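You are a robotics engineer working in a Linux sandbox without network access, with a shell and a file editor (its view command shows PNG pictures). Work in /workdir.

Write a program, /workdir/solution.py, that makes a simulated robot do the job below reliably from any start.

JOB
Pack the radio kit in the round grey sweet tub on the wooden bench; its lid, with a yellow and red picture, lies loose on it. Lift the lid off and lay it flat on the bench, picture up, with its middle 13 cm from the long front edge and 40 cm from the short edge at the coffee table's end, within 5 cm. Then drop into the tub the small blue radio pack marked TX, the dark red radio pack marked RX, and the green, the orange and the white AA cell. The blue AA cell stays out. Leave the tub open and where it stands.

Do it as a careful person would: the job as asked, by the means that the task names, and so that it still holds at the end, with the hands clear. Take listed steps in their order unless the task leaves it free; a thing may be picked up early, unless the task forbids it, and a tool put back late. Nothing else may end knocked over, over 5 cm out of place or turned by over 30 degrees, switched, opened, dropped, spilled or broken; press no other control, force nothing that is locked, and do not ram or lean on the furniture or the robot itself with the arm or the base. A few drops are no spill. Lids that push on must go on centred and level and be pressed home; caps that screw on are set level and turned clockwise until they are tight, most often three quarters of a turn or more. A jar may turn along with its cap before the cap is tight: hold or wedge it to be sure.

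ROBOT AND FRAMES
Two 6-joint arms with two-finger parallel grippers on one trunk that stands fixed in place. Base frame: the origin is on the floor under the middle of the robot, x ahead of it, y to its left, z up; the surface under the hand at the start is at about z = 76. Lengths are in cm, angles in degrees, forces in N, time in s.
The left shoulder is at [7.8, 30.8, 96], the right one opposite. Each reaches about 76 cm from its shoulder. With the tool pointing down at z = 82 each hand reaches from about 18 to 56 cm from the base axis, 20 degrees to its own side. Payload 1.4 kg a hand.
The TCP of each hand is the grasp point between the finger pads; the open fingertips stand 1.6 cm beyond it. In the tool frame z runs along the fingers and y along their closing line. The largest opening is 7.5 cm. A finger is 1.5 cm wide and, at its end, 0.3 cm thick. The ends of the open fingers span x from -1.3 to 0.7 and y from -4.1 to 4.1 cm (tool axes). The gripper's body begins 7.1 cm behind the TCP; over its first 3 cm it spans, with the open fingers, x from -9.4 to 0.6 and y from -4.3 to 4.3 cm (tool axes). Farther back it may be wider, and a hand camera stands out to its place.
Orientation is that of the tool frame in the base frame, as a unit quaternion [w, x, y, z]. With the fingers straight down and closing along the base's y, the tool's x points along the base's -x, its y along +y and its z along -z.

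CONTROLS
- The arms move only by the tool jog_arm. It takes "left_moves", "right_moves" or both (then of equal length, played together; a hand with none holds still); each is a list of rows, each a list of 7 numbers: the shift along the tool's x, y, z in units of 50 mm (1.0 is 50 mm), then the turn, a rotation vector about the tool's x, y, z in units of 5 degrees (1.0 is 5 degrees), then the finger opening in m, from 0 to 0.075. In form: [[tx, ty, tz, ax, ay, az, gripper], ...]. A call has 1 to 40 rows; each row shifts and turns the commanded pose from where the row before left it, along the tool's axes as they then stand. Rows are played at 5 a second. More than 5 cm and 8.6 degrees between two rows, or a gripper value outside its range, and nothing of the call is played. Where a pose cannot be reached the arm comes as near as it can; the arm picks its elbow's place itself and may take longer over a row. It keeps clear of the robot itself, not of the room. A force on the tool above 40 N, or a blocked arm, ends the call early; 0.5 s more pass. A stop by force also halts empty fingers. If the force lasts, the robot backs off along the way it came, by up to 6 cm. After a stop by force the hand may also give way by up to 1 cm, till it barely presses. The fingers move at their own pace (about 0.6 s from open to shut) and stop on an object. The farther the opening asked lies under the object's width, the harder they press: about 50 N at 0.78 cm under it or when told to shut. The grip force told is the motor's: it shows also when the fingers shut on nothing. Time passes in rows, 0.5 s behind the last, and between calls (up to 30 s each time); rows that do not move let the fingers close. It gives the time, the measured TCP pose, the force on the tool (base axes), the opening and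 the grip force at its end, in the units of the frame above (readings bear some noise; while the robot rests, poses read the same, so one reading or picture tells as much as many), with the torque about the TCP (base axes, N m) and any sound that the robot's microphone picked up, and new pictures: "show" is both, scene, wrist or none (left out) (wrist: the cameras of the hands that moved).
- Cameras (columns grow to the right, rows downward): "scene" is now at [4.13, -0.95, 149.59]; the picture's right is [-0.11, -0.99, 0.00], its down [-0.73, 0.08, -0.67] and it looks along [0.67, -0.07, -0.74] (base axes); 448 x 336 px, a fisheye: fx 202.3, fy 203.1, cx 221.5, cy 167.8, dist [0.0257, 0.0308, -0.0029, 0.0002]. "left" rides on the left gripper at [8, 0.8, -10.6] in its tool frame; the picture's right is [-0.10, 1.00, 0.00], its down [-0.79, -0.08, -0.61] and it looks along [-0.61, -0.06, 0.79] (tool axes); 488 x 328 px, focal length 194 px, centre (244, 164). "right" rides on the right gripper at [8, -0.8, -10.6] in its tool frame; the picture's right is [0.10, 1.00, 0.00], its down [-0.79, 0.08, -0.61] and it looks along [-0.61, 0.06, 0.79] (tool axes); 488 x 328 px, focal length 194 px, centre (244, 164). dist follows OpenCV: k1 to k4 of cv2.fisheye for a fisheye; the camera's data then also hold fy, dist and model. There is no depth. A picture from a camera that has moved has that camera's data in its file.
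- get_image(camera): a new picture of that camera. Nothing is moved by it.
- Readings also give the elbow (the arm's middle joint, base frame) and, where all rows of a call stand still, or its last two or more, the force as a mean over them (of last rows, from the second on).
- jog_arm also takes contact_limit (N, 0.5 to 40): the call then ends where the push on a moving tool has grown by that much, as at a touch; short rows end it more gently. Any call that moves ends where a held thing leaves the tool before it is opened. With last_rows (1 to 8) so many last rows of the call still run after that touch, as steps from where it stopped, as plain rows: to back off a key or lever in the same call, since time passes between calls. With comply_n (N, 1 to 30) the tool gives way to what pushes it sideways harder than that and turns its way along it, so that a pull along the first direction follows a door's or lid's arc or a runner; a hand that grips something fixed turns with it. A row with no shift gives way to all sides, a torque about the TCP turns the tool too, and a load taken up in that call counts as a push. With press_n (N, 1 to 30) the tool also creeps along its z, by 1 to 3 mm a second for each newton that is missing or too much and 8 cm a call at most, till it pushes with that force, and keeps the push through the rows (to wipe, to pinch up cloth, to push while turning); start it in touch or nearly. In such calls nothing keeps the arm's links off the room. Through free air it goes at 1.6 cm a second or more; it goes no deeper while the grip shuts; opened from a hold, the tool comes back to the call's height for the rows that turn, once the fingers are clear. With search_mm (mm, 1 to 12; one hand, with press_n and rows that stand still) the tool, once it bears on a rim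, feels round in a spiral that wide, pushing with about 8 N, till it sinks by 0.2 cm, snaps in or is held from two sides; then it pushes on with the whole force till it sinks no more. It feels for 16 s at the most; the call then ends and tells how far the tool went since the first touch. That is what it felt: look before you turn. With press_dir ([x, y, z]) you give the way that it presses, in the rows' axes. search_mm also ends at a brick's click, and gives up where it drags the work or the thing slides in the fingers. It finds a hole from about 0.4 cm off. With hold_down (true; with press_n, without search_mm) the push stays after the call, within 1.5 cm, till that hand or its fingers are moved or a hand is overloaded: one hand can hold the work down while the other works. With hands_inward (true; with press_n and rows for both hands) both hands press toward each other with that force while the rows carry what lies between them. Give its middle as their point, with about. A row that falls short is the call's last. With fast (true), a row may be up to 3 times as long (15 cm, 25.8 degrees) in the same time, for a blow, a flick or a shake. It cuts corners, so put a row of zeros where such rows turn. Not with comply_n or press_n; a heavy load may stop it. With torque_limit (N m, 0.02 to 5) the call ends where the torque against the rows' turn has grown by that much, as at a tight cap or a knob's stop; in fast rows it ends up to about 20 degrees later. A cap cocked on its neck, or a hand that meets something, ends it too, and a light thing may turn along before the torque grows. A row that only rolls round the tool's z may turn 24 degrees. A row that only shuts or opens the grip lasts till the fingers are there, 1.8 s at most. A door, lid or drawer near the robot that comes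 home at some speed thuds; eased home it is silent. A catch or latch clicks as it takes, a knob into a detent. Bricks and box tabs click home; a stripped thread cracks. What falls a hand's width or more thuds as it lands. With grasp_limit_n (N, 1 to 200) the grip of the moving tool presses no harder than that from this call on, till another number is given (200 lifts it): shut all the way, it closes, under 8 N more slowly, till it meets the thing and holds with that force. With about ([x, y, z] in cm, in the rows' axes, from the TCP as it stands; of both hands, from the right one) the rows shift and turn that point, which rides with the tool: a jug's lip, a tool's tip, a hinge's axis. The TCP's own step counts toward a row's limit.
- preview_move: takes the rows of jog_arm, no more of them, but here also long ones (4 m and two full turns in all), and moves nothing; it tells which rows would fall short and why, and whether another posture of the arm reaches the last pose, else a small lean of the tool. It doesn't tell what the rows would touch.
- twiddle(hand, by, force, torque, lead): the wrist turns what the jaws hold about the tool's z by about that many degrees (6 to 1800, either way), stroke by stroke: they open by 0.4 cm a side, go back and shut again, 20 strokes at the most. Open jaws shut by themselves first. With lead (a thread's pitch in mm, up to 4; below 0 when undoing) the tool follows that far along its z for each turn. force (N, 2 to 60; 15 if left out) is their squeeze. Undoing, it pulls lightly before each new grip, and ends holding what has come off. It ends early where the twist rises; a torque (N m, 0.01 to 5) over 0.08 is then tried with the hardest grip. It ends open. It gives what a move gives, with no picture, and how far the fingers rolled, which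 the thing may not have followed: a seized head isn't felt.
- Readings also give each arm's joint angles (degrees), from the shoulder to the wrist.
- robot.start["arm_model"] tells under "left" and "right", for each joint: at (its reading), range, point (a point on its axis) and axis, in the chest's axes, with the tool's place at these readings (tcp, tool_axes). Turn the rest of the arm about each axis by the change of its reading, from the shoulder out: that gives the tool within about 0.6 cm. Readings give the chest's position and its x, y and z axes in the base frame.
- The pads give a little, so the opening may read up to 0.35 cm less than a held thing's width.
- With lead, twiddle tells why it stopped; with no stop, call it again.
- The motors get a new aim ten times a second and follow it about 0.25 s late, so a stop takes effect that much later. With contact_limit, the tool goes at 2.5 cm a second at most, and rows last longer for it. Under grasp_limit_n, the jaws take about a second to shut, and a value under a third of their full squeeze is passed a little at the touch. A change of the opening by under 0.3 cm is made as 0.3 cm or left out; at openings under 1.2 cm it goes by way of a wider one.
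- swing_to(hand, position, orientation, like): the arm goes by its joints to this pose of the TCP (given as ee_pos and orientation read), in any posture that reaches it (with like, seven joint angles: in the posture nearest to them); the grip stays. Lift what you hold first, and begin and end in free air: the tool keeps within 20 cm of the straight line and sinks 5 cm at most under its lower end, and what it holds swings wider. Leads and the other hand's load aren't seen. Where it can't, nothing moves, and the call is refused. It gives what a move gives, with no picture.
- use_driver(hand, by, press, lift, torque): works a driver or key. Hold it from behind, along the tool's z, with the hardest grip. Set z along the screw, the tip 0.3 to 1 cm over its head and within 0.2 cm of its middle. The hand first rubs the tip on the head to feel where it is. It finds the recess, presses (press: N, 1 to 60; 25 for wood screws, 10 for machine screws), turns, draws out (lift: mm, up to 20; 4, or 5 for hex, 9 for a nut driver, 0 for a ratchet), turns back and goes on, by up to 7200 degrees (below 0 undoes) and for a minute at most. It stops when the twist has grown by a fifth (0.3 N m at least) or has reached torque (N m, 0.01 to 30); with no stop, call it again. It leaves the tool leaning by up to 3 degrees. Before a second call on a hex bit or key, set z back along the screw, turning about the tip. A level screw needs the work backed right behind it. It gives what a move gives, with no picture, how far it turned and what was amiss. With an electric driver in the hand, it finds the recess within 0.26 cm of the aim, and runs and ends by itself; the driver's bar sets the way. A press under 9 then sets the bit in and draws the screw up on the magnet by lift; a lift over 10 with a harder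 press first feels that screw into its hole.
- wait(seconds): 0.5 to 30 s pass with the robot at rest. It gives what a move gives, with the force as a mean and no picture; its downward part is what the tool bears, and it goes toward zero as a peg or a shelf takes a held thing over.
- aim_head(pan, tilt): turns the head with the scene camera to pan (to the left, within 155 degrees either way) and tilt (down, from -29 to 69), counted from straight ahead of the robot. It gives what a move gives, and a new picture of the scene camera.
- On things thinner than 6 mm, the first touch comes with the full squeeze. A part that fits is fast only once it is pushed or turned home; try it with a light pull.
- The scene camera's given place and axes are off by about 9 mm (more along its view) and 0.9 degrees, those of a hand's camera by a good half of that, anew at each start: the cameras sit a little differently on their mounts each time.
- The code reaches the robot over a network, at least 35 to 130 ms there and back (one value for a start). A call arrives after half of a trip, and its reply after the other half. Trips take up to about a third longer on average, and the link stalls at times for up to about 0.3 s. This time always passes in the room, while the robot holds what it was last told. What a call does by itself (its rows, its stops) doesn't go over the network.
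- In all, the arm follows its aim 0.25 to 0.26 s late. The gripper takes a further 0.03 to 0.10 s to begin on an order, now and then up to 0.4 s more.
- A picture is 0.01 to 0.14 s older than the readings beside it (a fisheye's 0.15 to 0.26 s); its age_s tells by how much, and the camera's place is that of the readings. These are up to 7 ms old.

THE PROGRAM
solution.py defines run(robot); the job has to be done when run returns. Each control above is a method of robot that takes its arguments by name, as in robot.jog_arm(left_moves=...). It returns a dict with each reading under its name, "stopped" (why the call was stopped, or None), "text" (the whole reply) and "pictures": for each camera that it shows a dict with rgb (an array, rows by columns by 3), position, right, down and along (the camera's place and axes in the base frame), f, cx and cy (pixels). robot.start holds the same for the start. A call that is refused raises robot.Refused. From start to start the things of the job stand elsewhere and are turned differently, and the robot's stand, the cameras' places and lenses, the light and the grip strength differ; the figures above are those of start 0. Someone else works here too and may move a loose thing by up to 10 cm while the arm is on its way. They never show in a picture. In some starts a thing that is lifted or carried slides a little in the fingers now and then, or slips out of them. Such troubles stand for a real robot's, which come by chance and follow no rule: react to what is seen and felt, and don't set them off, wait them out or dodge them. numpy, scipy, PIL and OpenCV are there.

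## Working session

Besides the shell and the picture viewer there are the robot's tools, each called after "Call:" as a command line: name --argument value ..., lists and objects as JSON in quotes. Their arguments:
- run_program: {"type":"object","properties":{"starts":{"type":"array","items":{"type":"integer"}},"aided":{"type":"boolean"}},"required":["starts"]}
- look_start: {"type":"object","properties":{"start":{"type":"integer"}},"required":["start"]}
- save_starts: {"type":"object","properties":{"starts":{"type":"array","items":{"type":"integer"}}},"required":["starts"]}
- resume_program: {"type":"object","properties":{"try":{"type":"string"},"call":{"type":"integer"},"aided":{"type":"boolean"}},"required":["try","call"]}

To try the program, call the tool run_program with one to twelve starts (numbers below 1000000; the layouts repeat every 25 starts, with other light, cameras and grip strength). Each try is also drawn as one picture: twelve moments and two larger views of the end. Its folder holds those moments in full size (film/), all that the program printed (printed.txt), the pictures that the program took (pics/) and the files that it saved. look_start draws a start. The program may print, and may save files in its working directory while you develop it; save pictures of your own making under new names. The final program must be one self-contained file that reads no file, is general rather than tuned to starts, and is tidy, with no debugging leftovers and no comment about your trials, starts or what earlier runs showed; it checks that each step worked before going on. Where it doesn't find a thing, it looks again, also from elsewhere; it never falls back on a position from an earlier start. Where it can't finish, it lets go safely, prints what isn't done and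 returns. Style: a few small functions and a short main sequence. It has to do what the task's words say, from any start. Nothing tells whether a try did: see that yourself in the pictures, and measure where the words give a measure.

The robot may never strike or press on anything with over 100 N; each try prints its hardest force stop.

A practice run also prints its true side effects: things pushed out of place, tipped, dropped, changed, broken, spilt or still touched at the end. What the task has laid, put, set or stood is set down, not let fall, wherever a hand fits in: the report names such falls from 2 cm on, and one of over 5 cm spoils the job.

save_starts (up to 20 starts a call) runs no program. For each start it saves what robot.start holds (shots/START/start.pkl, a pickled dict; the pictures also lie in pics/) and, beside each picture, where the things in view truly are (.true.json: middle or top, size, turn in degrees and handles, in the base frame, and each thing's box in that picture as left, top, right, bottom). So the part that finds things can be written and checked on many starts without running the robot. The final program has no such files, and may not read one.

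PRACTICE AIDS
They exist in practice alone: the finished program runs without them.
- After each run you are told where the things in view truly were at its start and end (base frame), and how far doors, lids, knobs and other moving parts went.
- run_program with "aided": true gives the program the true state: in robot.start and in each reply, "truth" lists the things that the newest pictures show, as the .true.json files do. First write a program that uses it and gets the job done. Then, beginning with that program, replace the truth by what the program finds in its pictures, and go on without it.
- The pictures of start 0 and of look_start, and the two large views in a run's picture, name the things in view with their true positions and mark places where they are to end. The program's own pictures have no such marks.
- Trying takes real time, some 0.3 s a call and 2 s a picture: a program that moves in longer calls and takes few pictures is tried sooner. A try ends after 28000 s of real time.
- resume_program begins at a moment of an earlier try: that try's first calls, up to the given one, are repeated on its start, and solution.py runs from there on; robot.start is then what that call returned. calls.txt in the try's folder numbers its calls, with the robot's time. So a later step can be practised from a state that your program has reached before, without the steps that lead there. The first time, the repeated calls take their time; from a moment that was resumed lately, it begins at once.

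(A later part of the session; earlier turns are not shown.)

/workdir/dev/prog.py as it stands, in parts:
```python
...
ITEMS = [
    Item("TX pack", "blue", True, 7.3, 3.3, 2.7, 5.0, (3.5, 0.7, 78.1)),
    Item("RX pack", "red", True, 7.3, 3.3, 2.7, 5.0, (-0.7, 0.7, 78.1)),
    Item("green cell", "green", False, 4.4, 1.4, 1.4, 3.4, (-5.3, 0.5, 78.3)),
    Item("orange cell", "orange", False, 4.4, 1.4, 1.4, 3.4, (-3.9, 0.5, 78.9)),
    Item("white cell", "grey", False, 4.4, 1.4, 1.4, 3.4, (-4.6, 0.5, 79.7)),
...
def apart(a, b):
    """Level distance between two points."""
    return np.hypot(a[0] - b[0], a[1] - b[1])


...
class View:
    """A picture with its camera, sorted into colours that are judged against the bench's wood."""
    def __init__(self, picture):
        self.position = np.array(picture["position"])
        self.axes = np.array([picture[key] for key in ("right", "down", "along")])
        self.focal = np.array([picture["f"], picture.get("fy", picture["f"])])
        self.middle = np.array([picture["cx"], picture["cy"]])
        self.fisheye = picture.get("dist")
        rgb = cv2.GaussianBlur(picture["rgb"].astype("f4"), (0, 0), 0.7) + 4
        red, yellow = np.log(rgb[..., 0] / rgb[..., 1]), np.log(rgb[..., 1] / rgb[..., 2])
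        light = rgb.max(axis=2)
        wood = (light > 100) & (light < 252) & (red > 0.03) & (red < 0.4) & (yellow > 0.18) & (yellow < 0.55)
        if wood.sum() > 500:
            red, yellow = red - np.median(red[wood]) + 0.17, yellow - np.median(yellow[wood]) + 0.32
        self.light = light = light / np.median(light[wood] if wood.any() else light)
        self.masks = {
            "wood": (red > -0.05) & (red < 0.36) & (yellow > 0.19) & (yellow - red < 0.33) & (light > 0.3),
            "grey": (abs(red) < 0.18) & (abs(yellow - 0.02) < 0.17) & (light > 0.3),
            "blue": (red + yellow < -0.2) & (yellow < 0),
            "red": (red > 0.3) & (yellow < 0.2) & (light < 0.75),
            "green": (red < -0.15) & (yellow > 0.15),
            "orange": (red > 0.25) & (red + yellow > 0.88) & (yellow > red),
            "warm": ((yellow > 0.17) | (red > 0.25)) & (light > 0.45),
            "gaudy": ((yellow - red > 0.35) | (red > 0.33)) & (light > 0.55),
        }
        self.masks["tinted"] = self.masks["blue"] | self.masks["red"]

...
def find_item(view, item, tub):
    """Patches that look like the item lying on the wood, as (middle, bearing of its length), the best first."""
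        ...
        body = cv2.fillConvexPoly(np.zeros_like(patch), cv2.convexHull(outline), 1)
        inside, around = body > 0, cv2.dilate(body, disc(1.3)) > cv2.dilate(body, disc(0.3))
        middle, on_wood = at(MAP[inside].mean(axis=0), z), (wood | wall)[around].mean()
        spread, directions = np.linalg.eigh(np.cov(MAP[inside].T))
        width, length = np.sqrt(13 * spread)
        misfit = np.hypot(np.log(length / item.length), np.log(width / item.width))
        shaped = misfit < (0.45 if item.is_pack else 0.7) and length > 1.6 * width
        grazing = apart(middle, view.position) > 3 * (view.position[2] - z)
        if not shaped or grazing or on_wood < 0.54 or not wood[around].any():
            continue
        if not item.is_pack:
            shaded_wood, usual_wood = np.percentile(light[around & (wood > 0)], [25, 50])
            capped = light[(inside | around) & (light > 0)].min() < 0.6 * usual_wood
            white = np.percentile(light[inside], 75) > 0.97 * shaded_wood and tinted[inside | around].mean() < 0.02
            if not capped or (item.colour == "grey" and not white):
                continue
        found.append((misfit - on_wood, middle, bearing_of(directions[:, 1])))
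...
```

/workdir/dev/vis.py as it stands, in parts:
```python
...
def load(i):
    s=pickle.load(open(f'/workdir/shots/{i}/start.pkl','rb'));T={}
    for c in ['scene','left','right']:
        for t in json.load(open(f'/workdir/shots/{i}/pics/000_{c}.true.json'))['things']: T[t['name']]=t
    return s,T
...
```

View /tmp/m2.png

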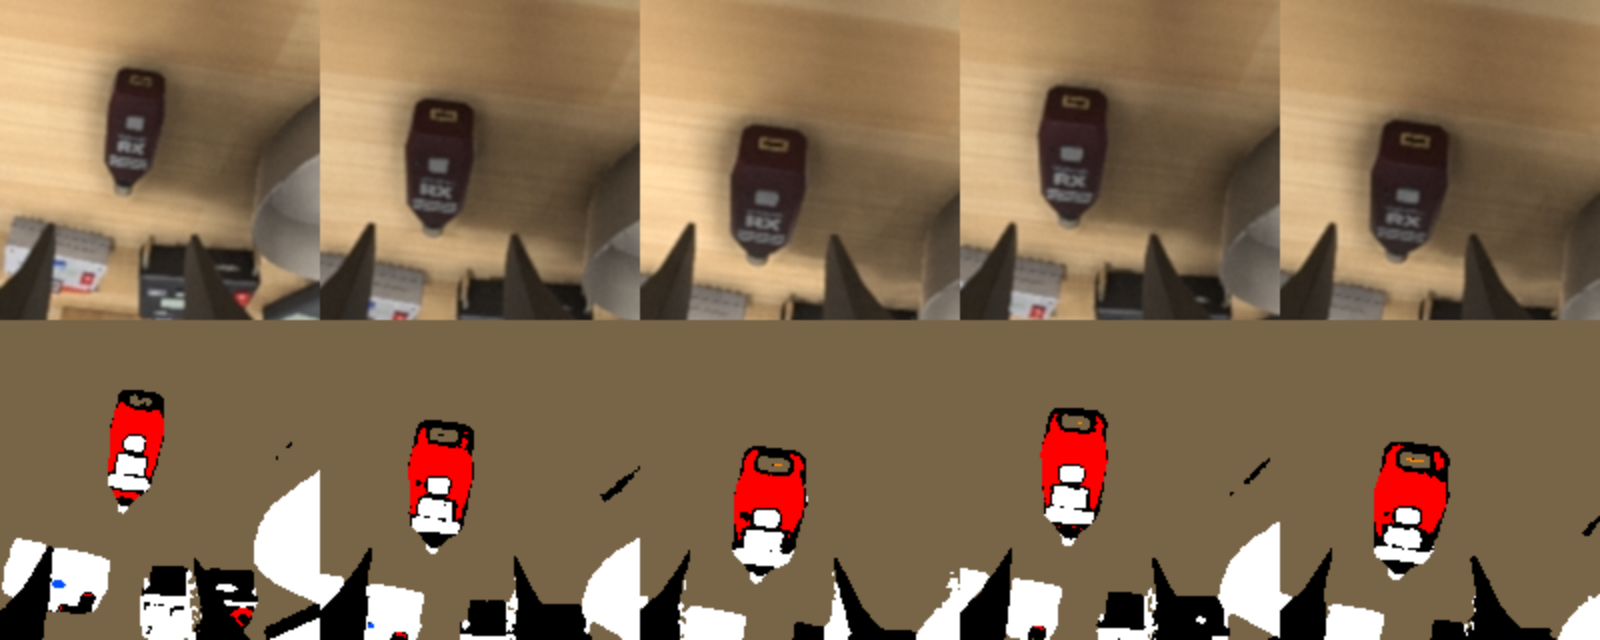

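```bash
cd /workdir/dev; cat > t37.py <<'EOF'
import json,inspect,prog
from prog import *
np.set_printoptions(precision=2,suppress=True)
src=inspect.getsource(prog.find_item)
src=src.replace("        if not shaped or","        if apart(middle,[48,-12.5])<4:print('    cand',middle[:2],'L',round(length,1),'W',round(width,1),'misfit',round(misfit,2),'on_wood',round(on_wood,2),end='')\n        if not shaped or")
exec(src,prog.__dict__)
f='../runs/029_start102/pics/081_right';pic=json.load(open(f+'.json'));pic['rgb']=cv2.imread(f+'.png')[...,::-1].copy();g=np.random.default_rng(0)
for k in range(12):
    d=g.normal(0,.4,3);print(d,end='');print('',len(prog.find_item(View({**pic,'position':pic['position']+d}),ITEMS[1],np.array([48,5,81.]))))
EOF
python t37.py
```

```text
[ 0.05 -0.05  0.26]    cand [ 48.   -12.91] L 5.8 W 3.0 misfit 0.24 on_wood 0.71 1
[ 0.04 -0.21  0.14]    cand [ 47.89 -13.06] L 5.7 W 3.0 misfit 0.26 on_wood 0.71 1
[ 0.52  0.38 -0.28]    cand [ 47.94 -12.49] L 5.7 W 2.9 misfit 0.28 on_wood 0.74 1
[-0.51 -0.25  0.02]    cand [ 47.2  -13.11] L 5.8 W 2.9 misfit 0.26 on_wood 0.73 1
[-0.93 -0.09 -0.5 ]    cand [ 46.24 -12.95] L 5.5 W 2.9 misfit 0.32 on_wood 0.74 1
[-0.29 -0.22 -0.13]    cand [ 47.34 -13.1 ] L 5.7 W 2.9 misfit 0.28 on_wood 0.73 1
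[ 0.16  0.42 -0.05]    cand [ 47.85 -12.46] L 5.8 W 3.0 misfit 0.25 on_wood 0.74 1
[ 0.55 -0.27  0.14]    cand [ 48.4  -13.15] L 5.7 W 3.0 misfit 0.26 on_wood 0.72 1
[ 0.36  0.04 -0.3 ]    cand [ 47.78 -12.8 ] L 5.7 W 2.9 misfit 0.28 on_wood 0.75 1
[-0.37 -0.18  0.09]    cand [ 47.45 -13.05] L 5.7 W 3.0 misfit 0.26 on_wood 0.72 1
[-0.4  -0.08 -0.06]    cand [ 47.25 -12.95] L 5.6 W 2.9 misfit 0.3 on_wood 0.71 1
[0.22 0.09 0.14]    cand [ 48.04 -12.76] L 5.7 W 3.0 misfit 0.26 on_wood 0.71 1
```

```bash
cd /workdir && cmp solution.py prog_v7.py && echo same && wc -l solution.py && ls && cat solution.py
```

```text
cmp: prog_v7.py: No such file or directory
```

```bash
cd /workdir && ls . dev && find . -name 'prog_v7.py' | head; cmp solution.py dev/prog.py && echo same_as_dev; wc -l solution.py
```

```text
.:
cams.py
dev
pics
runs
shots
show_truth.py
solution.py
start0

dev:
__pycache__
audit.py
drops.py
ed.py
inj.py
inj_item.py
inj_lid.py
inj_wall.py
kin.py
last.py
last.sh
lib.py
look.py
mk.sh
mont.py
moved.py
nudge.py
p_head.py
p_see.py
packviews.pkl
prog.py
prog_v1.py
prog_v2.py
prog_v3.py
prog_v4.py
prog_v5.py
prog_v6.py
prog_v7.py
seq.py
shim.py
strip.py
t1.py
t10.py
t11.py
t12.py
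t13.py
t14.py
t15.py
t16.py
t17.py
t18.py
t19.py
t2.py
t20.py
t21.py
t22.py
t23.py
t3.py
t30.py
t31.py
t32.py
t33.py
t34.py
t35.py
t36.py
t37.py
t4.py
t5.py
t6.py
t7.py
t8.py
t9.py
tubviews.pkl
tubviews2.pkl
vis.py
watch.py
watch_lid.py
x_probe.py
./dev/prog_v7.py
same_as_dev
727 solution.py
```

```bash
cd /workdir && sed -n 1,370p solution.py
```

```text
"""Pack the radio kit: lay the tub's lid aside, then put two radio packs and three cells in the tub.

Lengths are in cm and angles in degrees, in the robot's base frame.
"""
from collections import namedtuple

import cv2
import numpy as np
from scipy.optimize import least_squares
from scipy.spatial.transform import Rotation
from scipy.stats import siegelslopes

UP = np.array([0.0, 0.0, 1.0])
BENCH_Z, CARRY_Z = 76.0, 88.0
FRONT_FACE = 1.1  # so much the bench's front face adds to its top in the head camera's view
RIM_Z, RIM_RADIUS = 81.0, 8.6
LID_THICKNESS, PICTURE_RADIUS = 0.5, 7.85
LID_FROM_FRONT, LID_FROM_END, LID_TOLERANCE = 13.0, 40.0, 5.0
LID_BEARING = 45.0  # the hand comes at the lid's overhanging edge this way

SHOULDERS = {"left": np.array([6.0, 30.0, 96.0]), "right": np.array([6.0, -30.0, 96.0])}
SHOULDER_OFFSET, ARM_LENGTH, WRIST_LENGTH, WRIST_BEND = 2.0, 51.6, 7.4, 97.0
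WRIST_IN_TOOL = np.array([-4.35, 0.0, -16.7])
LIGHT_PRESS, TOUCH, GRIP = 4, 16, 25  # N
PARKING = {"left": ((14, 56, 100), 60), "right": ((30, -50, 98), -20)}
OPEN_TIPS = np.array([[0.5, -3.9, 1.6], [0.5, 3.9, 1.6]])
HEAD_AIMS = [(15, 58), (25, 52), (5, 50)]
TUB_LOOKS = [(4, 89), (3, 90), (0, 93), (7, 92), (2, 96)]  # how far short of the tub's middle, and how high
LOOKOUTS = [(33, -24, 97), (44, -30, 94), (42, -12, 94), (32, -44, 95), (30, -6, 94), (38, 8, 95)]

# length: of the coloured part. berth: where it is let go, to the left of and short of the tub's middle, and how high.
Item = namedtuple("Item", "name colour is_pack length width height opening berth")
ITEMS = [
    Item("TX pack", "blue", True, 7.3, 3.3, 2.7, 5.0, (3.5, 0.7, 78.1)),
    Item("RX pack", "red", True, 7.3, 3.3, 2.7, 5.0, (-0.7, 0.7, 78.1)),
    Item("green cell", "green", False, 4.4, 1.4, 1.4, 3.4, (-5.3, 0.5, 78.3)),
    Item("orange cell", "orange", False, 4.4, 1.4, 1.4, 3.4, (-3.9, 0.5, 78.9)),
    Item("white cell", "grey", False, 4.4, 1.4, 1.4, 3.4, (-4.6, 0.5, 79.7)),
]

# The map onto which pictures are laid as if seen from above.
GRID = 0.15
MAP = np.array([15.0, -75.0]) + GRID * np.indices((400, 1080)).transpose(1, 2, 0)


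class Trouble(Exception):
    """The job cannot go on."""


# ---------------------------------------------------------------- geometry

def unit(bearing):
    return np.array([np.cos(np.radians(bearing)), np.sin(np.radians(bearing)), 0.0])


def bearing_of(vector):
    return np.degrees(np.arctan2(vector[1], vector[0]))


def apart(a, b):
    """Level distance between two points."""
    return np.hypot(a[0] - b[0], a[1] - b[1])


def at(point, z):
    return np.array([point[0], point[1], z])


def aligned(line, bearing):
    """The direction along this line that is nearest to the bearing."""
    return bearing + (line - bearing + 90) % 180 - 90


def turn(axis, angle):
    return Rotation.from_rotvec(np.radians(angle) * np.asarray(axis, float)).as_matrix()


def downward(yaw, lean=0.0):
    """Tool axes with the fingers down, leaning forward along the yaw and closing across it."""
    return turn(UP, yaw) @ turn([0, 1, 0], 180 - lean)


def sideways(pitch):
    """Tool axes for the lid: one finger above the other, pointing down by the pitch."""
    along = turn(unit(LID_BEARING + 90), pitch) @ unit(LID_BEARING)
    across = unit(LID_BEARING - 90)
    return np.c_[across, np.cross(along, across), along]


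# ---------------------------------------------------------------- seeing

class View:
    """A picture with its camera, sorted into colours that are judged against the bench's wood."""

    def __init__(self, picture):
        self.position = np.array(picture["position"])
        self.axes = np.array([picture[key] for key in ("right", "down", "along")])
        self.focal = np.array([picture["f"], picture.get("fy", picture["f"])])
        self.middle = np.array([picture["cx"], picture["cy"]])
        self.fisheye = picture.get("dist")
        rgb = cv2.GaussianBlur(picture["rgb"].astype("f4"), (0, 0), 0.7) + 4
        red, yellow = np.log(rgb[..., 0] / rgb[..., 1]), np.log(rgb[..., 1] / rgb[..., 2])
        light = rgb.max(axis=2)
        wood = (light > 100) & (light < 252) & (red > 0.03) & (red < 0.4) & (yellow > 0.18) & (yellow < 0.55)
        if wood.sum() > 500:
            red, yellow = red - np.median(red[wood]) + 0.17, yellow - np.median(yellow[wood]) + 0.32
        self.light = light = light / np.median(light[wood] if wood.any() else light)
        self.masks = {
            "wood": (red > -0.05) & (red < 0.36) & (yellow > 0.19) & (yellow - red < 0.33) & (light > 0.3),
            "grey": (abs(red) < 0.18) & (abs(yellow - 0.02) < 0.17) & (light > 0.3),
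            "blue": (red + yellow < -0.2) & (yellow < 0),
            "red": (red > 0.3) & (yellow < 0.2) & (light < 0.75),
            "green": (red < -0.15) & (yellow > 0.15),
            "orange": (red > 0.25) & (red + yellow > 0.88) & (yellow > red),
            "warm": ((yellow > 0.17) | (red > 0.25)) & (light > 0.45),
            "gaudy": ((yellow - red > 0.35) | (red > 0.33)) & (light > 0.55),
        }
        self.masks["tinted"] = self.masks["blue"] | self.masks["red"]

    def pixels(self, points):
        local = (points - self.position) @ self.axes.T
        if self.fisheye is None:
            scale = 1 / np.maximum(local[..., 2], 1e-3)
        else:
            radius = np.hypot(local[..., 0], local[..., 1]) + 1e-9
            angle = np.arctan2(radius, local[..., 2])
            scale = angle * np.polyval([*self.fisheye[::-1], 1], angle ** 2) / radius
        return self.middle + self.focal * local[..., :2] * scale[..., None]

    def rays(self, pixels):
        """Unit sight lines through pixels of a hand camera."""
        rays = np.c_[(pixels - self.middle) / self.focal, np.ones(len(pixels))] @ self.axes
        return rays / np.linalg.norm(rays, axis=1, keepdims=True)

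    def sample(self, image, points):
        """The image's values at a grid of points."""
        return cv2.remap(image.astype("f4"), self.pixels(points).astype("f4"), None, cv2.INTER_LINEAR)

    def from_above(self, z, image):
        """The image laid onto the map at height z."""
        return self.sample(image, np.dstack([MAP, np.full(MAP.shape[:2], z)]))

    def areas(self, z, *colours):
        """Where these colours lie on the map at height z."""
        layers = self.from_above(z, np.dstack([self.masks[colour] for colour in colours]))
        return np.moveaxis(np.atleast_3d(layers) > 0.5, -1, 0).astype("u1", order="C")


class Bench:
    """The bench's front corner at the coffee table's end, and the directions of its edges."""

    def __init__(self, corner, slope):
        self.corner = corner
        self.axes = np.array([[1.0, -slope], [-slope, -1.0]]) / np.hypot(1, slope)
        self.lid_goal = at(corner + np.array([LID_FROM_FRONT, LID_FROM_END]) @ self.axes, BENCH_Z)

    def holds(self, points, margin=0.0):
        """Whether points lie over the free front strip of the bench."""
        depth, along = np.moveaxis((points[..., :2] - self.corner) @ self.axes.T, -1, 0)
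        return (depth > -margin) & (depth < 32 + margin) & (along > -margin) & (along < 120 + margin)


def disc(radius):
    size = 2 * round(radius / GRID) + 1
    return cv2.getStructuringElement(cv2.MORPH_ELLIPSE, (size, size))


def opened(mask, radius):
    """The mask without its parts that are narrower than a disc of that radius."""
    return cv2.morphologyEx(mask, cv2.MORPH_OPEN, disc(radius))


def closed(mask, radius):
    """The mask with its gaps filled that are narrower than a disc of that radius."""
    return cv2.morphologyEx(mask, cv2.MORPH_CLOSE, disc(radius))


def outlines(mask):
    return cv2.findContours(mask.astype("u1"), cv2.RETR_EXTERNAL, cv2.CHAIN_APPROX_NONE)[0]


def find_bench(view):
    """The bench, from the head camera. The coffee table is at its left end."""
    wood, = view.areas(BENCH_Z, "wood")
    found = outlines(opened(wood, 2.0))
    if not found:
        return None
    top = cv2.fillPoly(np.zeros(wood.shape, "u1"), [max(found, key=cv2.contourArea)], 1)
    xs, ys = MAP[:, 0, 0], MAP[0, :, 1]
    columns = top.sum(axis=0) * GRID > 15
    if columns.sum() * GRID < 70:
        return None
    slope, front = siegelslopes(xs[top.argmax(axis=0)][columns][::5] + FRONT_FACE, ys[columns][::5])
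    depth = xs - front - slope * ys[columns].max()
    rows = (depth > 4) & (depth < 22)
    if not rows.any() or abs(slope) > 0.2:
        return None
    end = np.median(ys[::-1][top[rows, ::-1].argmax(axis=1)] + slope * depth[rows])
    return Bench(np.array([front + slope * end, end]), slope) if end < ys[-1] - 3 else None


def find_rings(view, region, z, rings, least):
    """The place in that region of the map that best fits rings of (colour, inner radius, outer radius, weight)."""
    score = 0
    for colour, inner, outer, weight in rings:
        reach = np.arange(-round(outer / GRID), round(outer / GRID) + 1) * GRID
        radius = np.hypot(*np.meshgrid(reach, reach))
        ring = ((radius >= inner) & (radius <= outer)).astype("f4")
        score += weight * cv2.filter2D(view.from_above(z, view.masks[colour]), -1, ring / ring.sum())
    best = np.unravel_index((score * region).argmax(), score.shape)
    return at(MAP[best], z) if score[best] > least else None


def find_lid(view, bench, z):
    """A gaudy picture within a grey ring, from the head camera."""
    rings = [("gaudy", 0, 6, 1), ("gaudy", 8, 11, -1), ("grey", 8.1, 9.3, 0.5), ("grey", 6, 7.5, -0.5)]
    return find_rings(view, bench.holds(MAP), z, rings, 0.45)


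def find_tub(view, near):
    """The open tub near that place: a grey wall with wood around it and none inside."""
    rings = [("wood", 0, RIM_RADIUS - 0.5, -1), ("grey", RIM_RADIUS - 2, RIM_RADIUS, 1),
             ("wood", RIM_RADIUS, RIM_RADIUS + 1.5, 1)]
    return find_rings(view, np.linalg.norm(MAP - near[:2], axis=2) < 14, RIM_Z, rings, 0.8)


def circle_mask(view, middle, radius):
    """The pixels within a level circle."""
    ring = view.pixels(np.array([middle + radius * unit(angle) for angle in range(0, 360, 10)]))
    return cv2.fillConvexPoly(np.zeros(view.light.shape, "u1"), cv2.convexHull(ring.clip(-2000, 2000).astype("i4")), 1)


def fit_circle(view, edge, guess, radius, tcp):
    """Middle of a level circle near the guess through a hand camera's edge pixels. The hand's tilt is fitted along."""
    if len(edge) < 40:
        return None
    rays = np.array([view.rays(edge + step) for step in ((0, 0), (1, 0), (0, 1))])

    def misfit(change):
        tilt = turn([*change[3:], 0], 1)
        sights, eye = rays @ tilt.T, tcp + tilt @ (view.position - tcp) - guess - change[:3]
        spokes = eye[2] * sights[..., :2] - sights[..., 2:] * eye[:2]
        off = np.linalg.norm(spokes, axis=2) + radius * sights[..., 2]
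        return off[0] / (np.hypot(*(off[1:] - off[0])) + 1e-9), spokes[0]

    def cost(change, slack):
        off = misfit(change)[0]
        return np.r_[np.sign(off) * np.sqrt(np.log1p((off / slack) ** 2) * 100 / len(off)), change / [5, 5, 1, 4, 4]]

    change = np.zeros(5)
    for slack in (12, 4, 1.5):
        change = least_squares(cost, change, args=(slack,)).x
    off, spokes = misfit(change)
    close = abs(off) < 2
    sectors = len(set(bearing_of(spokes[close].T) // 10))
    good = sectors >= 20 and close.sum() > (off > 2).sum() and abs(change[2]) < 4 and np.hypot(*change[3:]) < 12
    return guess + change[:3] if good else None


def fit_lid(view, guess, tcp):
    """The middle of the lid's top from a hand camera, by the outline of its picture."""
    near = cv2.dilate(circle_mask(view, guess, PICTURE_RADIUS + 6), np.ones((31, 31), "u1"))
    patches = cv2.morphologyEx(near & view.masks["warm"], cv2.MORPH_OPEN, np.ones((3, 3), "u1"))
    labels = cv2.connectedComponents(patches)[1]
    votes = labels[view.masks["gaudy"] & (labels > 0)]
    if not len(votes):
        return None
    edge = outlines(labels == np.bincount(votes).argmax())[0][::2, 0]
    uncut = cv2.erode(near, np.ones((7, 7), "u1"), borderValue=0)[edge[:, 1], edge[:, 0]] > 0
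    return fit_circle(view, edge[uncut], guess, PICTURE_RADIUS, tcp)


def fit_rim(view, near, tcp):
    """The middle of the tub's rim from a hand camera, by where its grey inside meets the wood."""
    guess = find_tub(view, near)
    if guess is None:
        return None
    grey, wood = (cv2.morphologyEx(view.masks[colour].astype("u1"), cv2.MORPH_OPEN, np.ones((3, 3), "u1"))
                  for colour in ("grey", "wood"))
    border = (grey > cv2.erode(grey, None)) & (cv2.dilate(wood, np.ones((7, 7), "u1")) > 0)
    band = circle_mask(view, guess, RIM_RADIUS + 3) > circle_mask(view, guess, RIM_RADIUS - 2.5)
    return fit_circle(view, np.argwhere(border & band)[::2, ::-1], guess, RIM_RADIUS, tcp)


def find_item(view, item, tub):
    """Patches that look like the item lying on the wood, as (middle, bearing of its length), the best first."""
    z = BENCH_Z + item.height / 2
    patch, grey, wood, tinted = view.areas(z, item.colour, "grey", "wood", "tinted")
    light = view.from_above(z, view.light)
    off_rim = np.linalg.norm(MAP - tub[:2], axis=2) - RIM_RADIUS
    wall = np.zeros_like(grey)
    if item.colour == "grey":  # its dimmer mirror image belongs to the tub's wall
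        wall |= grey & (light < 0.66 * cv2.dilate(light * grey, disc(2.5))) & (off_rim < 4)
    wall |= cv2.dilate(opened(grey & ~wall, 1.8), disc(GRID)) & (off_rim < 8)
    patch = opened(patch & ~wall, GRID)
    if item.is_pack:  # its lettering belongs to it, its narrow plug does not
        patch = opened(closed(patch | (cv2.dilate(patch, disc(2.5)) & grey & ~wall), 0.6), 0.9)
    found = []
    for outline in outlines(closed(patch, 0.45)):
        if not 0.3 < cv2.contourArea(outline) * GRID ** 2 / (item.length * item.width) < 3:
            continue
        body = cv2.fillConvexPoly(np.zeros_like(patch), cv2.convexHull(outline), 1)
        inside, around = body > 0, cv2.dilate(body, disc(1.3)) > cv2.dilate(body, disc(0.3))
        middle, on_wood = at(MAP[inside].mean(axis=0), z), (wood | wall)[around].mean()
        spread, directions = np.linalg.eigh(np.cov(MAP[inside].T))
        width, length = np.sqrt(13 * spread)
        misfit = np.hypot(np.log(length / item.length), np.log(width / item.width))
        shaped = misfit < (0.45 if item.is_pack else 0.7) and length > 1.6 * width
        grazing = apart(middle, view.position) > 3 * (view.position[2] - z)
        if not shaped or grazing or on_wood < 0.54 or not wood[around].any():
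            continue
        if not item.is_pack:
            shaded_wood, usual_wood = np.percentile(light[around & (wood > 0)], [25, 50])
            capped = light[(inside | around) & (light > 0)].min() < 0.6 * usual_wood
            white = np.percentile(light[inside], 75) > 0.97 * shaded_wood and tinted[inside | around].mean() < 0.02
            if not capped or (item.colour == "grey" and not white):
                continue
        found.append((misfit - on_wood, middle, bearing_of(directions[:, 1])))
    return [place[1:] for place in sorted(found, key=lambda place: place[0])]


def pack_middle(view, middle, yaw):
    """A pack's middle from that of its coloured part: it lies nearer where the plug stands out toward the hand."""
    line = middle - np.arange(5.3, 8.3, GRID)[:, None] * unit(yaw)
    wood = cv2.erode(view.sample(view.masks["wood"], line[None]), np.ones((1, 4), "u1"), anchor=(0, 0)) > 0.5
    return middle - GRID * wood.argmax() * unit(yaw)


def shows_in_tub(view, item, tub):
    """Whether a hand camera above the tub sees the item's colour through its opening."""
    patch, tinted = view.areas(BENCH_Z + 1.5, item.colour, "tinted")
    patch &= view.from_above(BENCH_Z + 1.5, circle_mask(view, tub, RIM_RADIUS - 0.5)) > 0.5
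    patch &= np.linalg.norm(MAP - tub[:2], axis=2) < RIM_RADIUS
    if item.colour == "grey" and patch.any():  # brighter than the tub around it, and not a pack's lettering
        light = view.from_above(BENCH_Z + 1.5, view.light)
        shade = np.maximum(cv2.dilate(cv2.erode(light * patch, disc(0.9)), disc(3)), np.median(light[patch > 0]))
        patch &= (light > 1.3 * shade) & (closed(opened(tinted, GRID), 1.0) == 0)
    return any(cv2.contourArea(outline) * GRID ** 2 > 0.9 for outline in outlines(opened(patch, 0.3)))


def find_lens(picture, light, tcp, axes):
    """The hand camera's place in the tool frame, from where the open fingertips show dark in the image 'light'."""
    view, sums = View(picture), np.zeros((3, 4))
    for tip, (u, v) in zip(OPEN_TIPS, view.pixels(tcp + OPEN_TIPS @ axes.T).astype(int)):
        window = cv2.GaussianBlur(light, (0, 0), 0.7)[v - 35:v + 50, u - 40:u + 40]
        dark = window < (np.percentile(window[-8:], 10) + np.median(window[:15])) / 2
        if not dark[-1].any():
            return None
        labels = cv2.connectedComponents(dark.astype("u1"))[1]
        rows, columns = np.nonzero(labels == np.bincount(labels[-1][dark[-1]]).argmax())
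        pixel = [columns[rows <= rows.min() + 1].mean() + u - 40, rows.min() + v - 35]
        ray = view.rays(np.array([pixel]))[0] @ axes
        across = np.eye(3) - np.outer(ray, ray)
        sums += np.c_[across, across @ tip]
    lens = np.linalg.solve(sums[:, :3], sums[:, 3])
    rays_meet = np.linalg.norm(across @ (tip - lens)) < 0.2
    return lens if rays_meet and np.linalg.norm(lens - (view.position - tcp) @ axes) < 3 else None


# ---------------------------------------------------------------- moving

class Hand:
    """One arm, moved from its measured pose, since the soft joints leave it short of the command."""

    def __init__(self, robot, side):
        self.robot, self.side = robot, side
        self.opening, self.lens = 7.5, None
        self.read(robot.start)

    def read(self, reply):
```

```bash
cd /workdir && sed -n 370,730p solution.py
```

```text
    def read(self, reply):
        w, *xyz = reply[self.side + "_orientation"]
        self.axes = Rotation.from_quat([*xyz, w]).as_matrix()
        self.tcp = np.array(reply[self.side + "_ee_pos"])
        self.width = reply[self.side + "_gripper_width"]

    def rows_to(self, tcp, axes, step):
        shift, spin = tcp - self.tcp, Rotation.from_matrix(self.axes.T @ axes).as_rotvec(degrees=True)
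        count = int(min(max(np.linalg.norm(shift) / step, np.linalg.norm(spin) / min(4 * step, 8)), 38)) + 1
        grip = self.opening / 100
        rows = [[*shift @ self.axes @ turn(spin, k / count) / count / 5, *spin / count / 5, grip] for k in range(count)]
        return np.array(rows + [[0] * 6 + [grip]]).tolist()

    def move(self, tcp=None, axes=None, opening=None, step=3.0, within=None, **options):
        """Go straight there, correcting till it is within that distance. False if it is blocked or stays short."""
        tcp = self.tcp if tcp is None else np.array(tcp, float)
        axes = self.axes if axes is None else axes
        self.opening = self.opening if opening is None else opening
        for _ in range(5):
            reply = self.robot.jog_arm(**{self.side + "_moves": self.rows_to(tcp, axes, step)}, **options)
            self.read(reply)
            if reply["stopped"] and "left the tool" not in reply["stopped"]:
                return False
            cut_short = reply["stopped"] or any("out of reach" in key for key in reply)
            if not cut_short and (within is None or np.linalg.norm(self.tcp - tcp) < within):
                return True
        return np.linalg.norm(self.tcp - tcp) < 2 * (within or 0.5)

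    def press(self, seconds):
        """Creep along the fingers till they bear lightly on something."""
        rows = [[0] * 6 + [self.opening / 100]] * (5 * seconds)
        self.read(self.robot.jog_arm(**{self.side + "_moves": rows}, press_n=LIGHT_PRESS))

    def bearing(self, point):
        return bearing_of(point - SHOULDERS[self.side])

    def reaches(self, tcp, axes):
        """Whether the arm is long enough for this pose and its wrist bends far enough."""
        wrist = tcp + axes @ WRIST_IN_TOOL - SHOULDERS[self.side]
        outward = unit(bearing_of(wrist))
        dip = np.arctan2(-axes[2, 2], axes[:, 2] @ outward)
        x, z = wrist @ outward - SHOULDER_OFFSET - WRIST_LENGTH * np.cos(dip), wrist[2] + WRIST_LENGTH * np.sin(dip)
        stretch = np.hypot(x, z) / ARM_LENGTH
        return stretch < 0.975 and np.degrees(np.arctan2(z, x) - np.arccos(stretch) + dip) < WRIST_BEND

    def overhand(self, point, yaw, gap=0.0, lean=20.0):
        """Tool axes for coming at the point from that gap above it.

        The lean keeps the fingers' slanted backs off the tub's rim. It is less near the trunk,
        and the hand leans outward too where it would not reach otherwise.
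        """
        lean = min(lean, max(3 * (apart(point, SHOULDERS[self.side]) - 24), 6))
        for outward in range(0, 36, 2):
            axes = turn(unit(self.bearing(point) + 90), -outward) @ downward(yaw, lean)
            if self.reaches(point, axes) and self.reaches(point - gap * axes[:, 2], axes):
                break
        return axes

    def rise(self, ahead=0.0):
        """Up to the carrying height and that far ahead, but inward as far as the arm needs."""
        if self.tcp[2] < CARRY_Z - 1.5:
            top = at(self.tcp + ahead * unit(0), CARRY_Z)
            ways = [top - inward * unit(self.bearing(top)) for inward in range(15)]
            self.move(next((way for way in ways if self.reaches(way, self.axes)), top), step=2, within=1.2)

    def set_down(self, tcp, axes):
        """Lower the held thing till it is there or touches something, and let it go."""
        self.move(at(tcp, RIM_Z + 1), axes, step=0.6)
        self.move(tcp, axes, step=0.6, contact_limit=TOUCH)
        self.move(opening=min(self.width + 1.1, 7.5))

    def park(self):
        self.rise()
        place, yaw = PARKING[self.side]
        self.move(place, downward(yaw))

    def holds(self, *widths):
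        """Whether the shut fingers have stopped on something of about these widths."""
        return self.opening == 0 and max(min(widths) - 0.6, 0.15) < self.width < max(widths) + 0.6

    def picture(self):
        return self.robot.get_image(camera=self.side)["pictures"][self.side]

    def look(self):
        return View({**self.picture(), "position": self.tcp + self.axes @ self.lens})


def calibrate(hand):
    """Find the hand camera's true place. Of several pictures the brightest pixels leave only the fingers dark."""
    light = hand.robot.start["pictures"][hand.side]["rgb"].max(axis=2)
    for shift in ((0, 0, 0), (-2, 10, -4), (4, 20, -6)):
        place, yaw = PARKING[hand.side]
        hand.move(np.add(place, shift), downward(yaw), opening=7.5)
        picture = hand.picture()
        light = np.maximum(light, picture["rgb"].max(axis=2))
        hand.lens = find_lens(picture, light.astype("f4"), hand.tcp, hand.axes)
        if hand.lens is not None:
            return
    hand.lens = (picture["position"] - hand.tcp) @ hand.axes


# ---------------------------------------------------------------- the lid

def overview(robot, home=None):
    """The bench, the lid and the tub as the head camera sees them.

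    home is where the lid first lay. The tub is None while the lid lies on it.
    """
    for pan, tilt in HEAD_AIMS:
        view = View(robot.aim_head(pan=pan, tilt=tilt)["pictures"]["scene"])
        bench = find_bench(view)
        lid = None if bench is None else find_lid(view, bench, RIM_Z + LID_THICKNESS)
        if lid is None:
            continue
        if home is None or apart(lid, home) < RIM_RADIUS:
            return bench, lid, None
        lid, tub = find_lid(view, bench, BENCH_Z + LID_THICKNESS), find_tub(view, home)
        if lid is not None:
            return bench, lid, home if tub is None else tub
    raise Trouble("the bench and the lid are not in view")


def sight_lid(hand, guess):
    """The middle of the lid's top, as the hand finds it from just before the pinch."""
    way, lid = unit(LID_BEARING), None
    hand.move(guess - 14 * way + 13 * UP, sideways(50), opening=4)
    for height, pitch in ((10, 38), (7, 30), (8, 34)):
        hand.move(guess - 13.5 * way + height * UP, sideways(pitch), step=2)
        seen = fit_lid(hand.look(), at(guess, RIM_Z + LID_THICKNESS), hand.tcp)
        if seen is not None:
            if lid is not None and apart(seen, lid) < 1.5:
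                return seen
            guess = lid = seen
    return lid


def lift_lid(hand, lid):
    """Slip one finger under the overhang, tip the lid up to the fingers' slope, pinch it and lift it off."""
    way = unit(LID_BEARING)
    for back, height, pitch, opening, step, within in (
            (12.5, 1.2, 28, 4.0, 1.5, 0.4), (9.5, 0.0, 28, 4.0, 1.0, 0.3), (7.8, -0.2, 28, 4.0, 1.0, 0.3),
            (7.7, 1.4, 25, 2.1, 0.5, 0.4), (7.4, 3.2, 21, 1.5, 0.5, 0.4), (7.0, 4.8, 18, 1.5, 0.5, 0.4),
            (7.0, 7.0, 18, 0.0, 0.8, None)):
        if not hand.move(lid - back * way + height * UP, sideways(pitch), opening, step, within):
            hand.move(lid - 12.5 * way + UP, sideways(28), opening=4, step=0.6)
            return False
    hand.move(lid - 7.1 * way + 10 * UP, sideways(18), step=1, within=1.0)
    return hand.holds(LID_THICKNESS)


def lay_lid(hand, goal):
    """Set the held lid's far edge on the bench, lower its near edge on one finger and draw the finger out."""
    way, axes = unit(LID_BEARING), sideways(42)
    hand.move(goal - 7.1 * way + 15 * UP, sideways(22), step=2)
    hand.move(goal - 7.1 * way + 10.5 * UP, sideways(24), step=1, within=0.6)
    if not hand.holds(LID_THICKNESS):
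        return
    hand.move(goal - 7.1 * way + 7.0 * UP, sideways(24), step=0.7)
    hand.move(opening=2.5)
    low = goal - 7.7 * way + 0.6 * UP - axes @ [0, 1.75, 1.6]
    hand.move(low, axes, opening=3.5, step=0.7)
    hand.move(low - 4 * way + 0.3 * UP, axes, step=0.7, within=0.8)


def withdraw(hand):
    """From the sideways pose back to parking."""
    hand.move(at(hand.tcp, 93), sideways(42))
    hand.move((34, -10, 97), downward(20, 20))
    hand.park()


def slide_lid(hand, lid, goal):
    """Press lightly on the lid's middle and slide it to the goal."""
    above = at(lid, RIM_Z + 3.5)
    axes = hand.overhand(above, hand.bearing(lid), lean=0)
    hand.move(above + 7 * UP, hand.overhand(above + 7 * UP, hand.bearing(lid), lean=0), opening=2)
    if hand.move(above, axes, step=2, within=0.8):
        hand.press(seconds=5)
        hand.move(hand.tcp + at(goal - lid, 0), axes, step=0.6, press_n=LIGHT_PRESS)
    hand.park()


def set_lid_aside(robot, left, right, home=None):
    """Bring the lid to its place, off the tub or from where it has got to. Gives the last overview."""
    bench, lid, tub = overview(robot, home)
    home = lid if home is None else home
    for _ in range(6):
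        if tub is None:
            seen = sight_lid(right, lid)
            if seen is not None and lift_lid(right, seen):
                lay_lid(right, at(seen + bench.lid_goal - lid, BENCH_Z + 0.7 * (seen[2] - lid[2])))
            withdraw(right)
        elif apart(lid, bench.lid_goal) > LID_TOLERANCE / 2:
            slide_lid(left, lid, bench.lid_goal)
        else:
            break
        bench, lid, tub = overview(robot, home)
    if tub is None or apart(lid, bench.lid_goal) > LID_TOLERANCE:
        raise Trouble("the lid does not get to its place")
    return bench, lid, tub


# ---------------------------------------------------------------- the kit

class Tub:
    """The open tub, as the hand finds it from where it lets things go."""

    def __init__(self, hand, guess):
        self.hand, self.middle, self.yaw = hand, guess, hand.bearing(guess)
        hand.move(opening=0)
        self.look()

    def look(self):
        """Look in from above and find the rim anew. Gives the view."""
        hand = self.hand
        for short, z in TUB_LOOKS:
            place = at(self.middle - short * unit(self.yaw), z)
            hand.move(place, hand.overhand(place, self.yaw), step=2.5)
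            view = hand.look()
            seen = fit_rim(view, self.middle, hand.tcp)
            if seen is not None:
                shift, self.middle = apart(seen, self.middle), seen
                if shift < 3:
                    return view
        raise Trouble("the hand camera does not find the tub")

    def contains(self, item):
        return shows_in_tub(self.look(), item, self.middle)

    def clearance(self, point, opening):
        """The shift that keeps open fingers above this point outside the rim."""
        lack = RIM_RADIUS + opening / 2 + 1.7 - apart(point, self.middle)
        return np.clip(lack, 0, 3) * unit(bearing_of(point - self.middle))


def close_in(hand, item, tub, middle, yaw):
    """Come down on the item, looking at each step. Gives its place, or None if it is not where it was."""
    gaps = [12.0, 7.5, 4.8] if item.is_pack else [12.0, 7.0, 4.0]
    for gap in gaps + gaps[-1:] * 2:
        axes = hand.overhand(middle, yaw, gap)
        hover = middle - gap * axes[:, 2] + tub.clearance(middle, item.opening)
        if not hand.move(hover, axes, item.opening, step=gap / 4, within=gap / 12):
            return None
        view = hand.look()
        seen = [place for place in find_item(view, item, tub.middle) if apart(place[0], middle) < 0.8 * gap - 1.5]
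        if not seen:
            return None
        off, (middle, line) = apart(seen[0][0], middle), seen[0]
        turned, yaw = aligned(line, yaw) - yaw, aligned(line, yaw)
        if gap == gaps[-1] and off < 0.6 and abs(turned) < 8:
            break
    return pack_middle(view, middle, yaw) if item.is_pack else middle, yaw


def locate(hand, item, tub, bench, lookout):
    """Look for the item from the lookout and close in on it. Gives its place, or None."""
    hand.rise()
    hand.move(lookout, hand.overhand(np.array(lookout), hand.bearing(lookout), lean=0), opening=0)
    places = [(middle, line) for middle, line in find_item(hand.look(), item, tub.middle)
              if bench.holds(middle, margin=5) and apart(middle, tub.middle) > 7 and apart(middle, bench.lid_goal) > 12]
    for middle, line in places[:2]:
        place = close_in(hand, item, tub, middle, aligned(line, hand.bearing(middle)))
        if place is not None:
            return place
        hand.rise()
    return None


def grasp(hand, item, tub, middle, yaw, deeper):
    """Take the item: a pack by its upper half, a cell with the fingertips down at the bench."""
    axes = hand.overhand(middle, yaw, gap=4.5)

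    def place(opening, height):
        lowest = min((axes @ [x, y * opening / 2, 1.6])[2] for x in (-0.7, 0.7) for y in (-1, 1))
        return middle + axes[:, 2] * (BENCH_Z + height - lowest - middle[2]) / axes[2, 2]

    aside = tub.clearance(middle, item.opening)
    if aside.any():  # come in from the side, below the rim
        hover = place(item.opening, (item.height + RIM_Z - BENCH_Z) / 2)
        hand.move(hover + aside, axes, step=0.6, within=0.4)
        hand.move(hover, axes, step=0.4, within=0.4)
    if item.is_pack:
        reached = hand.move(place(item.opening, 0.7 - deeper), axes, step=0.6, within=0.5)
    else:
        reached = (hand.move(place(item.opening, 0.5), axes, step=0.6, within=0.4)
                   and hand.move(place(2.2, -0.35 - deeper), axes, opening=2.2, step=0.4))
    if reached:
        hand.move(opening=0, grasp_limit_n=GRIP)
    if not hand.holds(item.width, item.height):
        hand.move(opening=item.opening)
    elif middle[0] < tub.middle[0] - 5 and abs(middle[1] - tub.middle[1]) > RIM_RADIUS + 5:
        hand.move(hand.tcp + 2.5 * UP, step=1)  # leave the bench's edge while the item is still low
        hand.rise(ahead=tub.middle[0] - 3 - middle[0])
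    hand.rise()
    return hand.holds(item.width, item.height)


def put_in(hand, item, tub):
    """Lower the held item to its berth in the tub and let it go, unless it is lost on the way."""
    tub.look()
    left, short, z = item.berth
    berth = at(tub.middle + left * unit(tub.yaw + 90) - short * unit(tub.yaw), z)
    axes = hand.overhand(at(berth, 85), tub.yaw)
    tcp = berth - axes[:, 2] * (1.2 if item.is_pack else 0.7)
    hand.move(at(tcp, 85), axes, step=1.5, within=0.4)
    if hand.holds(item.width, item.height):
        hand.set_down(tcp, axes)
    hand.rise()


def pack(hand, item, tub, bench):
    """Get one item into the tub, trying again if it is moved, missed or lost."""
    misses = unseen = 0
    for lookout in LOOKOUTS * 3:
        place = locate(hand, item, tub, bench, lookout)
        unseen = unseen + 1 if place is None else 0
        if unseen > len(LOOKOUTS):
            break
        if place is None:
            continue
        if not grasp(hand, item, tub, *place, deeper=0.3 * min(misses, 2)):
            misses += 1
            continue
        put_in(hand, item, tub)
        if tub.contains(item):
            return True
    return tub.contains(item)


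# ---------------------------------------------------------------- the job

def let_go(hand):
    """Lower what the hand may still hold before opening, then park."""
    if hand.opening == 0 and hand.width > 0.15:
        hand.set_down(at(hand.tcp, BENCH_Z + 3), hand.axes)
    hand.park()


def run(robot):
    left, right = Hand(robot, "left"), Hand(robot, "right")
    todo = ["lid", *(item.name for item in ITEMS), "last check of the lid"]
    try:
        left.park()
        calibrate(right)
        bench, lid, tub = set_lid_aside(robot, left, right)
        todo.remove("lid")
        tub = Tub(right, tub)
        for item in ITEMS:
            if pack(right, item, tub, bench):
                todo.remove(item.name)
        right.park()
        set_lid_aside(robot, left, right, home=tub.middle)
        todo.remove("last check of the lid")
    except (Trouble, robot.Refused) as trouble:
        print("Stopped:", trouble)
        let_go(right)
        let_go(left)
    print("Not done: " + ", ".join(todo) if todo else "The kit is packed and the lid lies at its place.")
```

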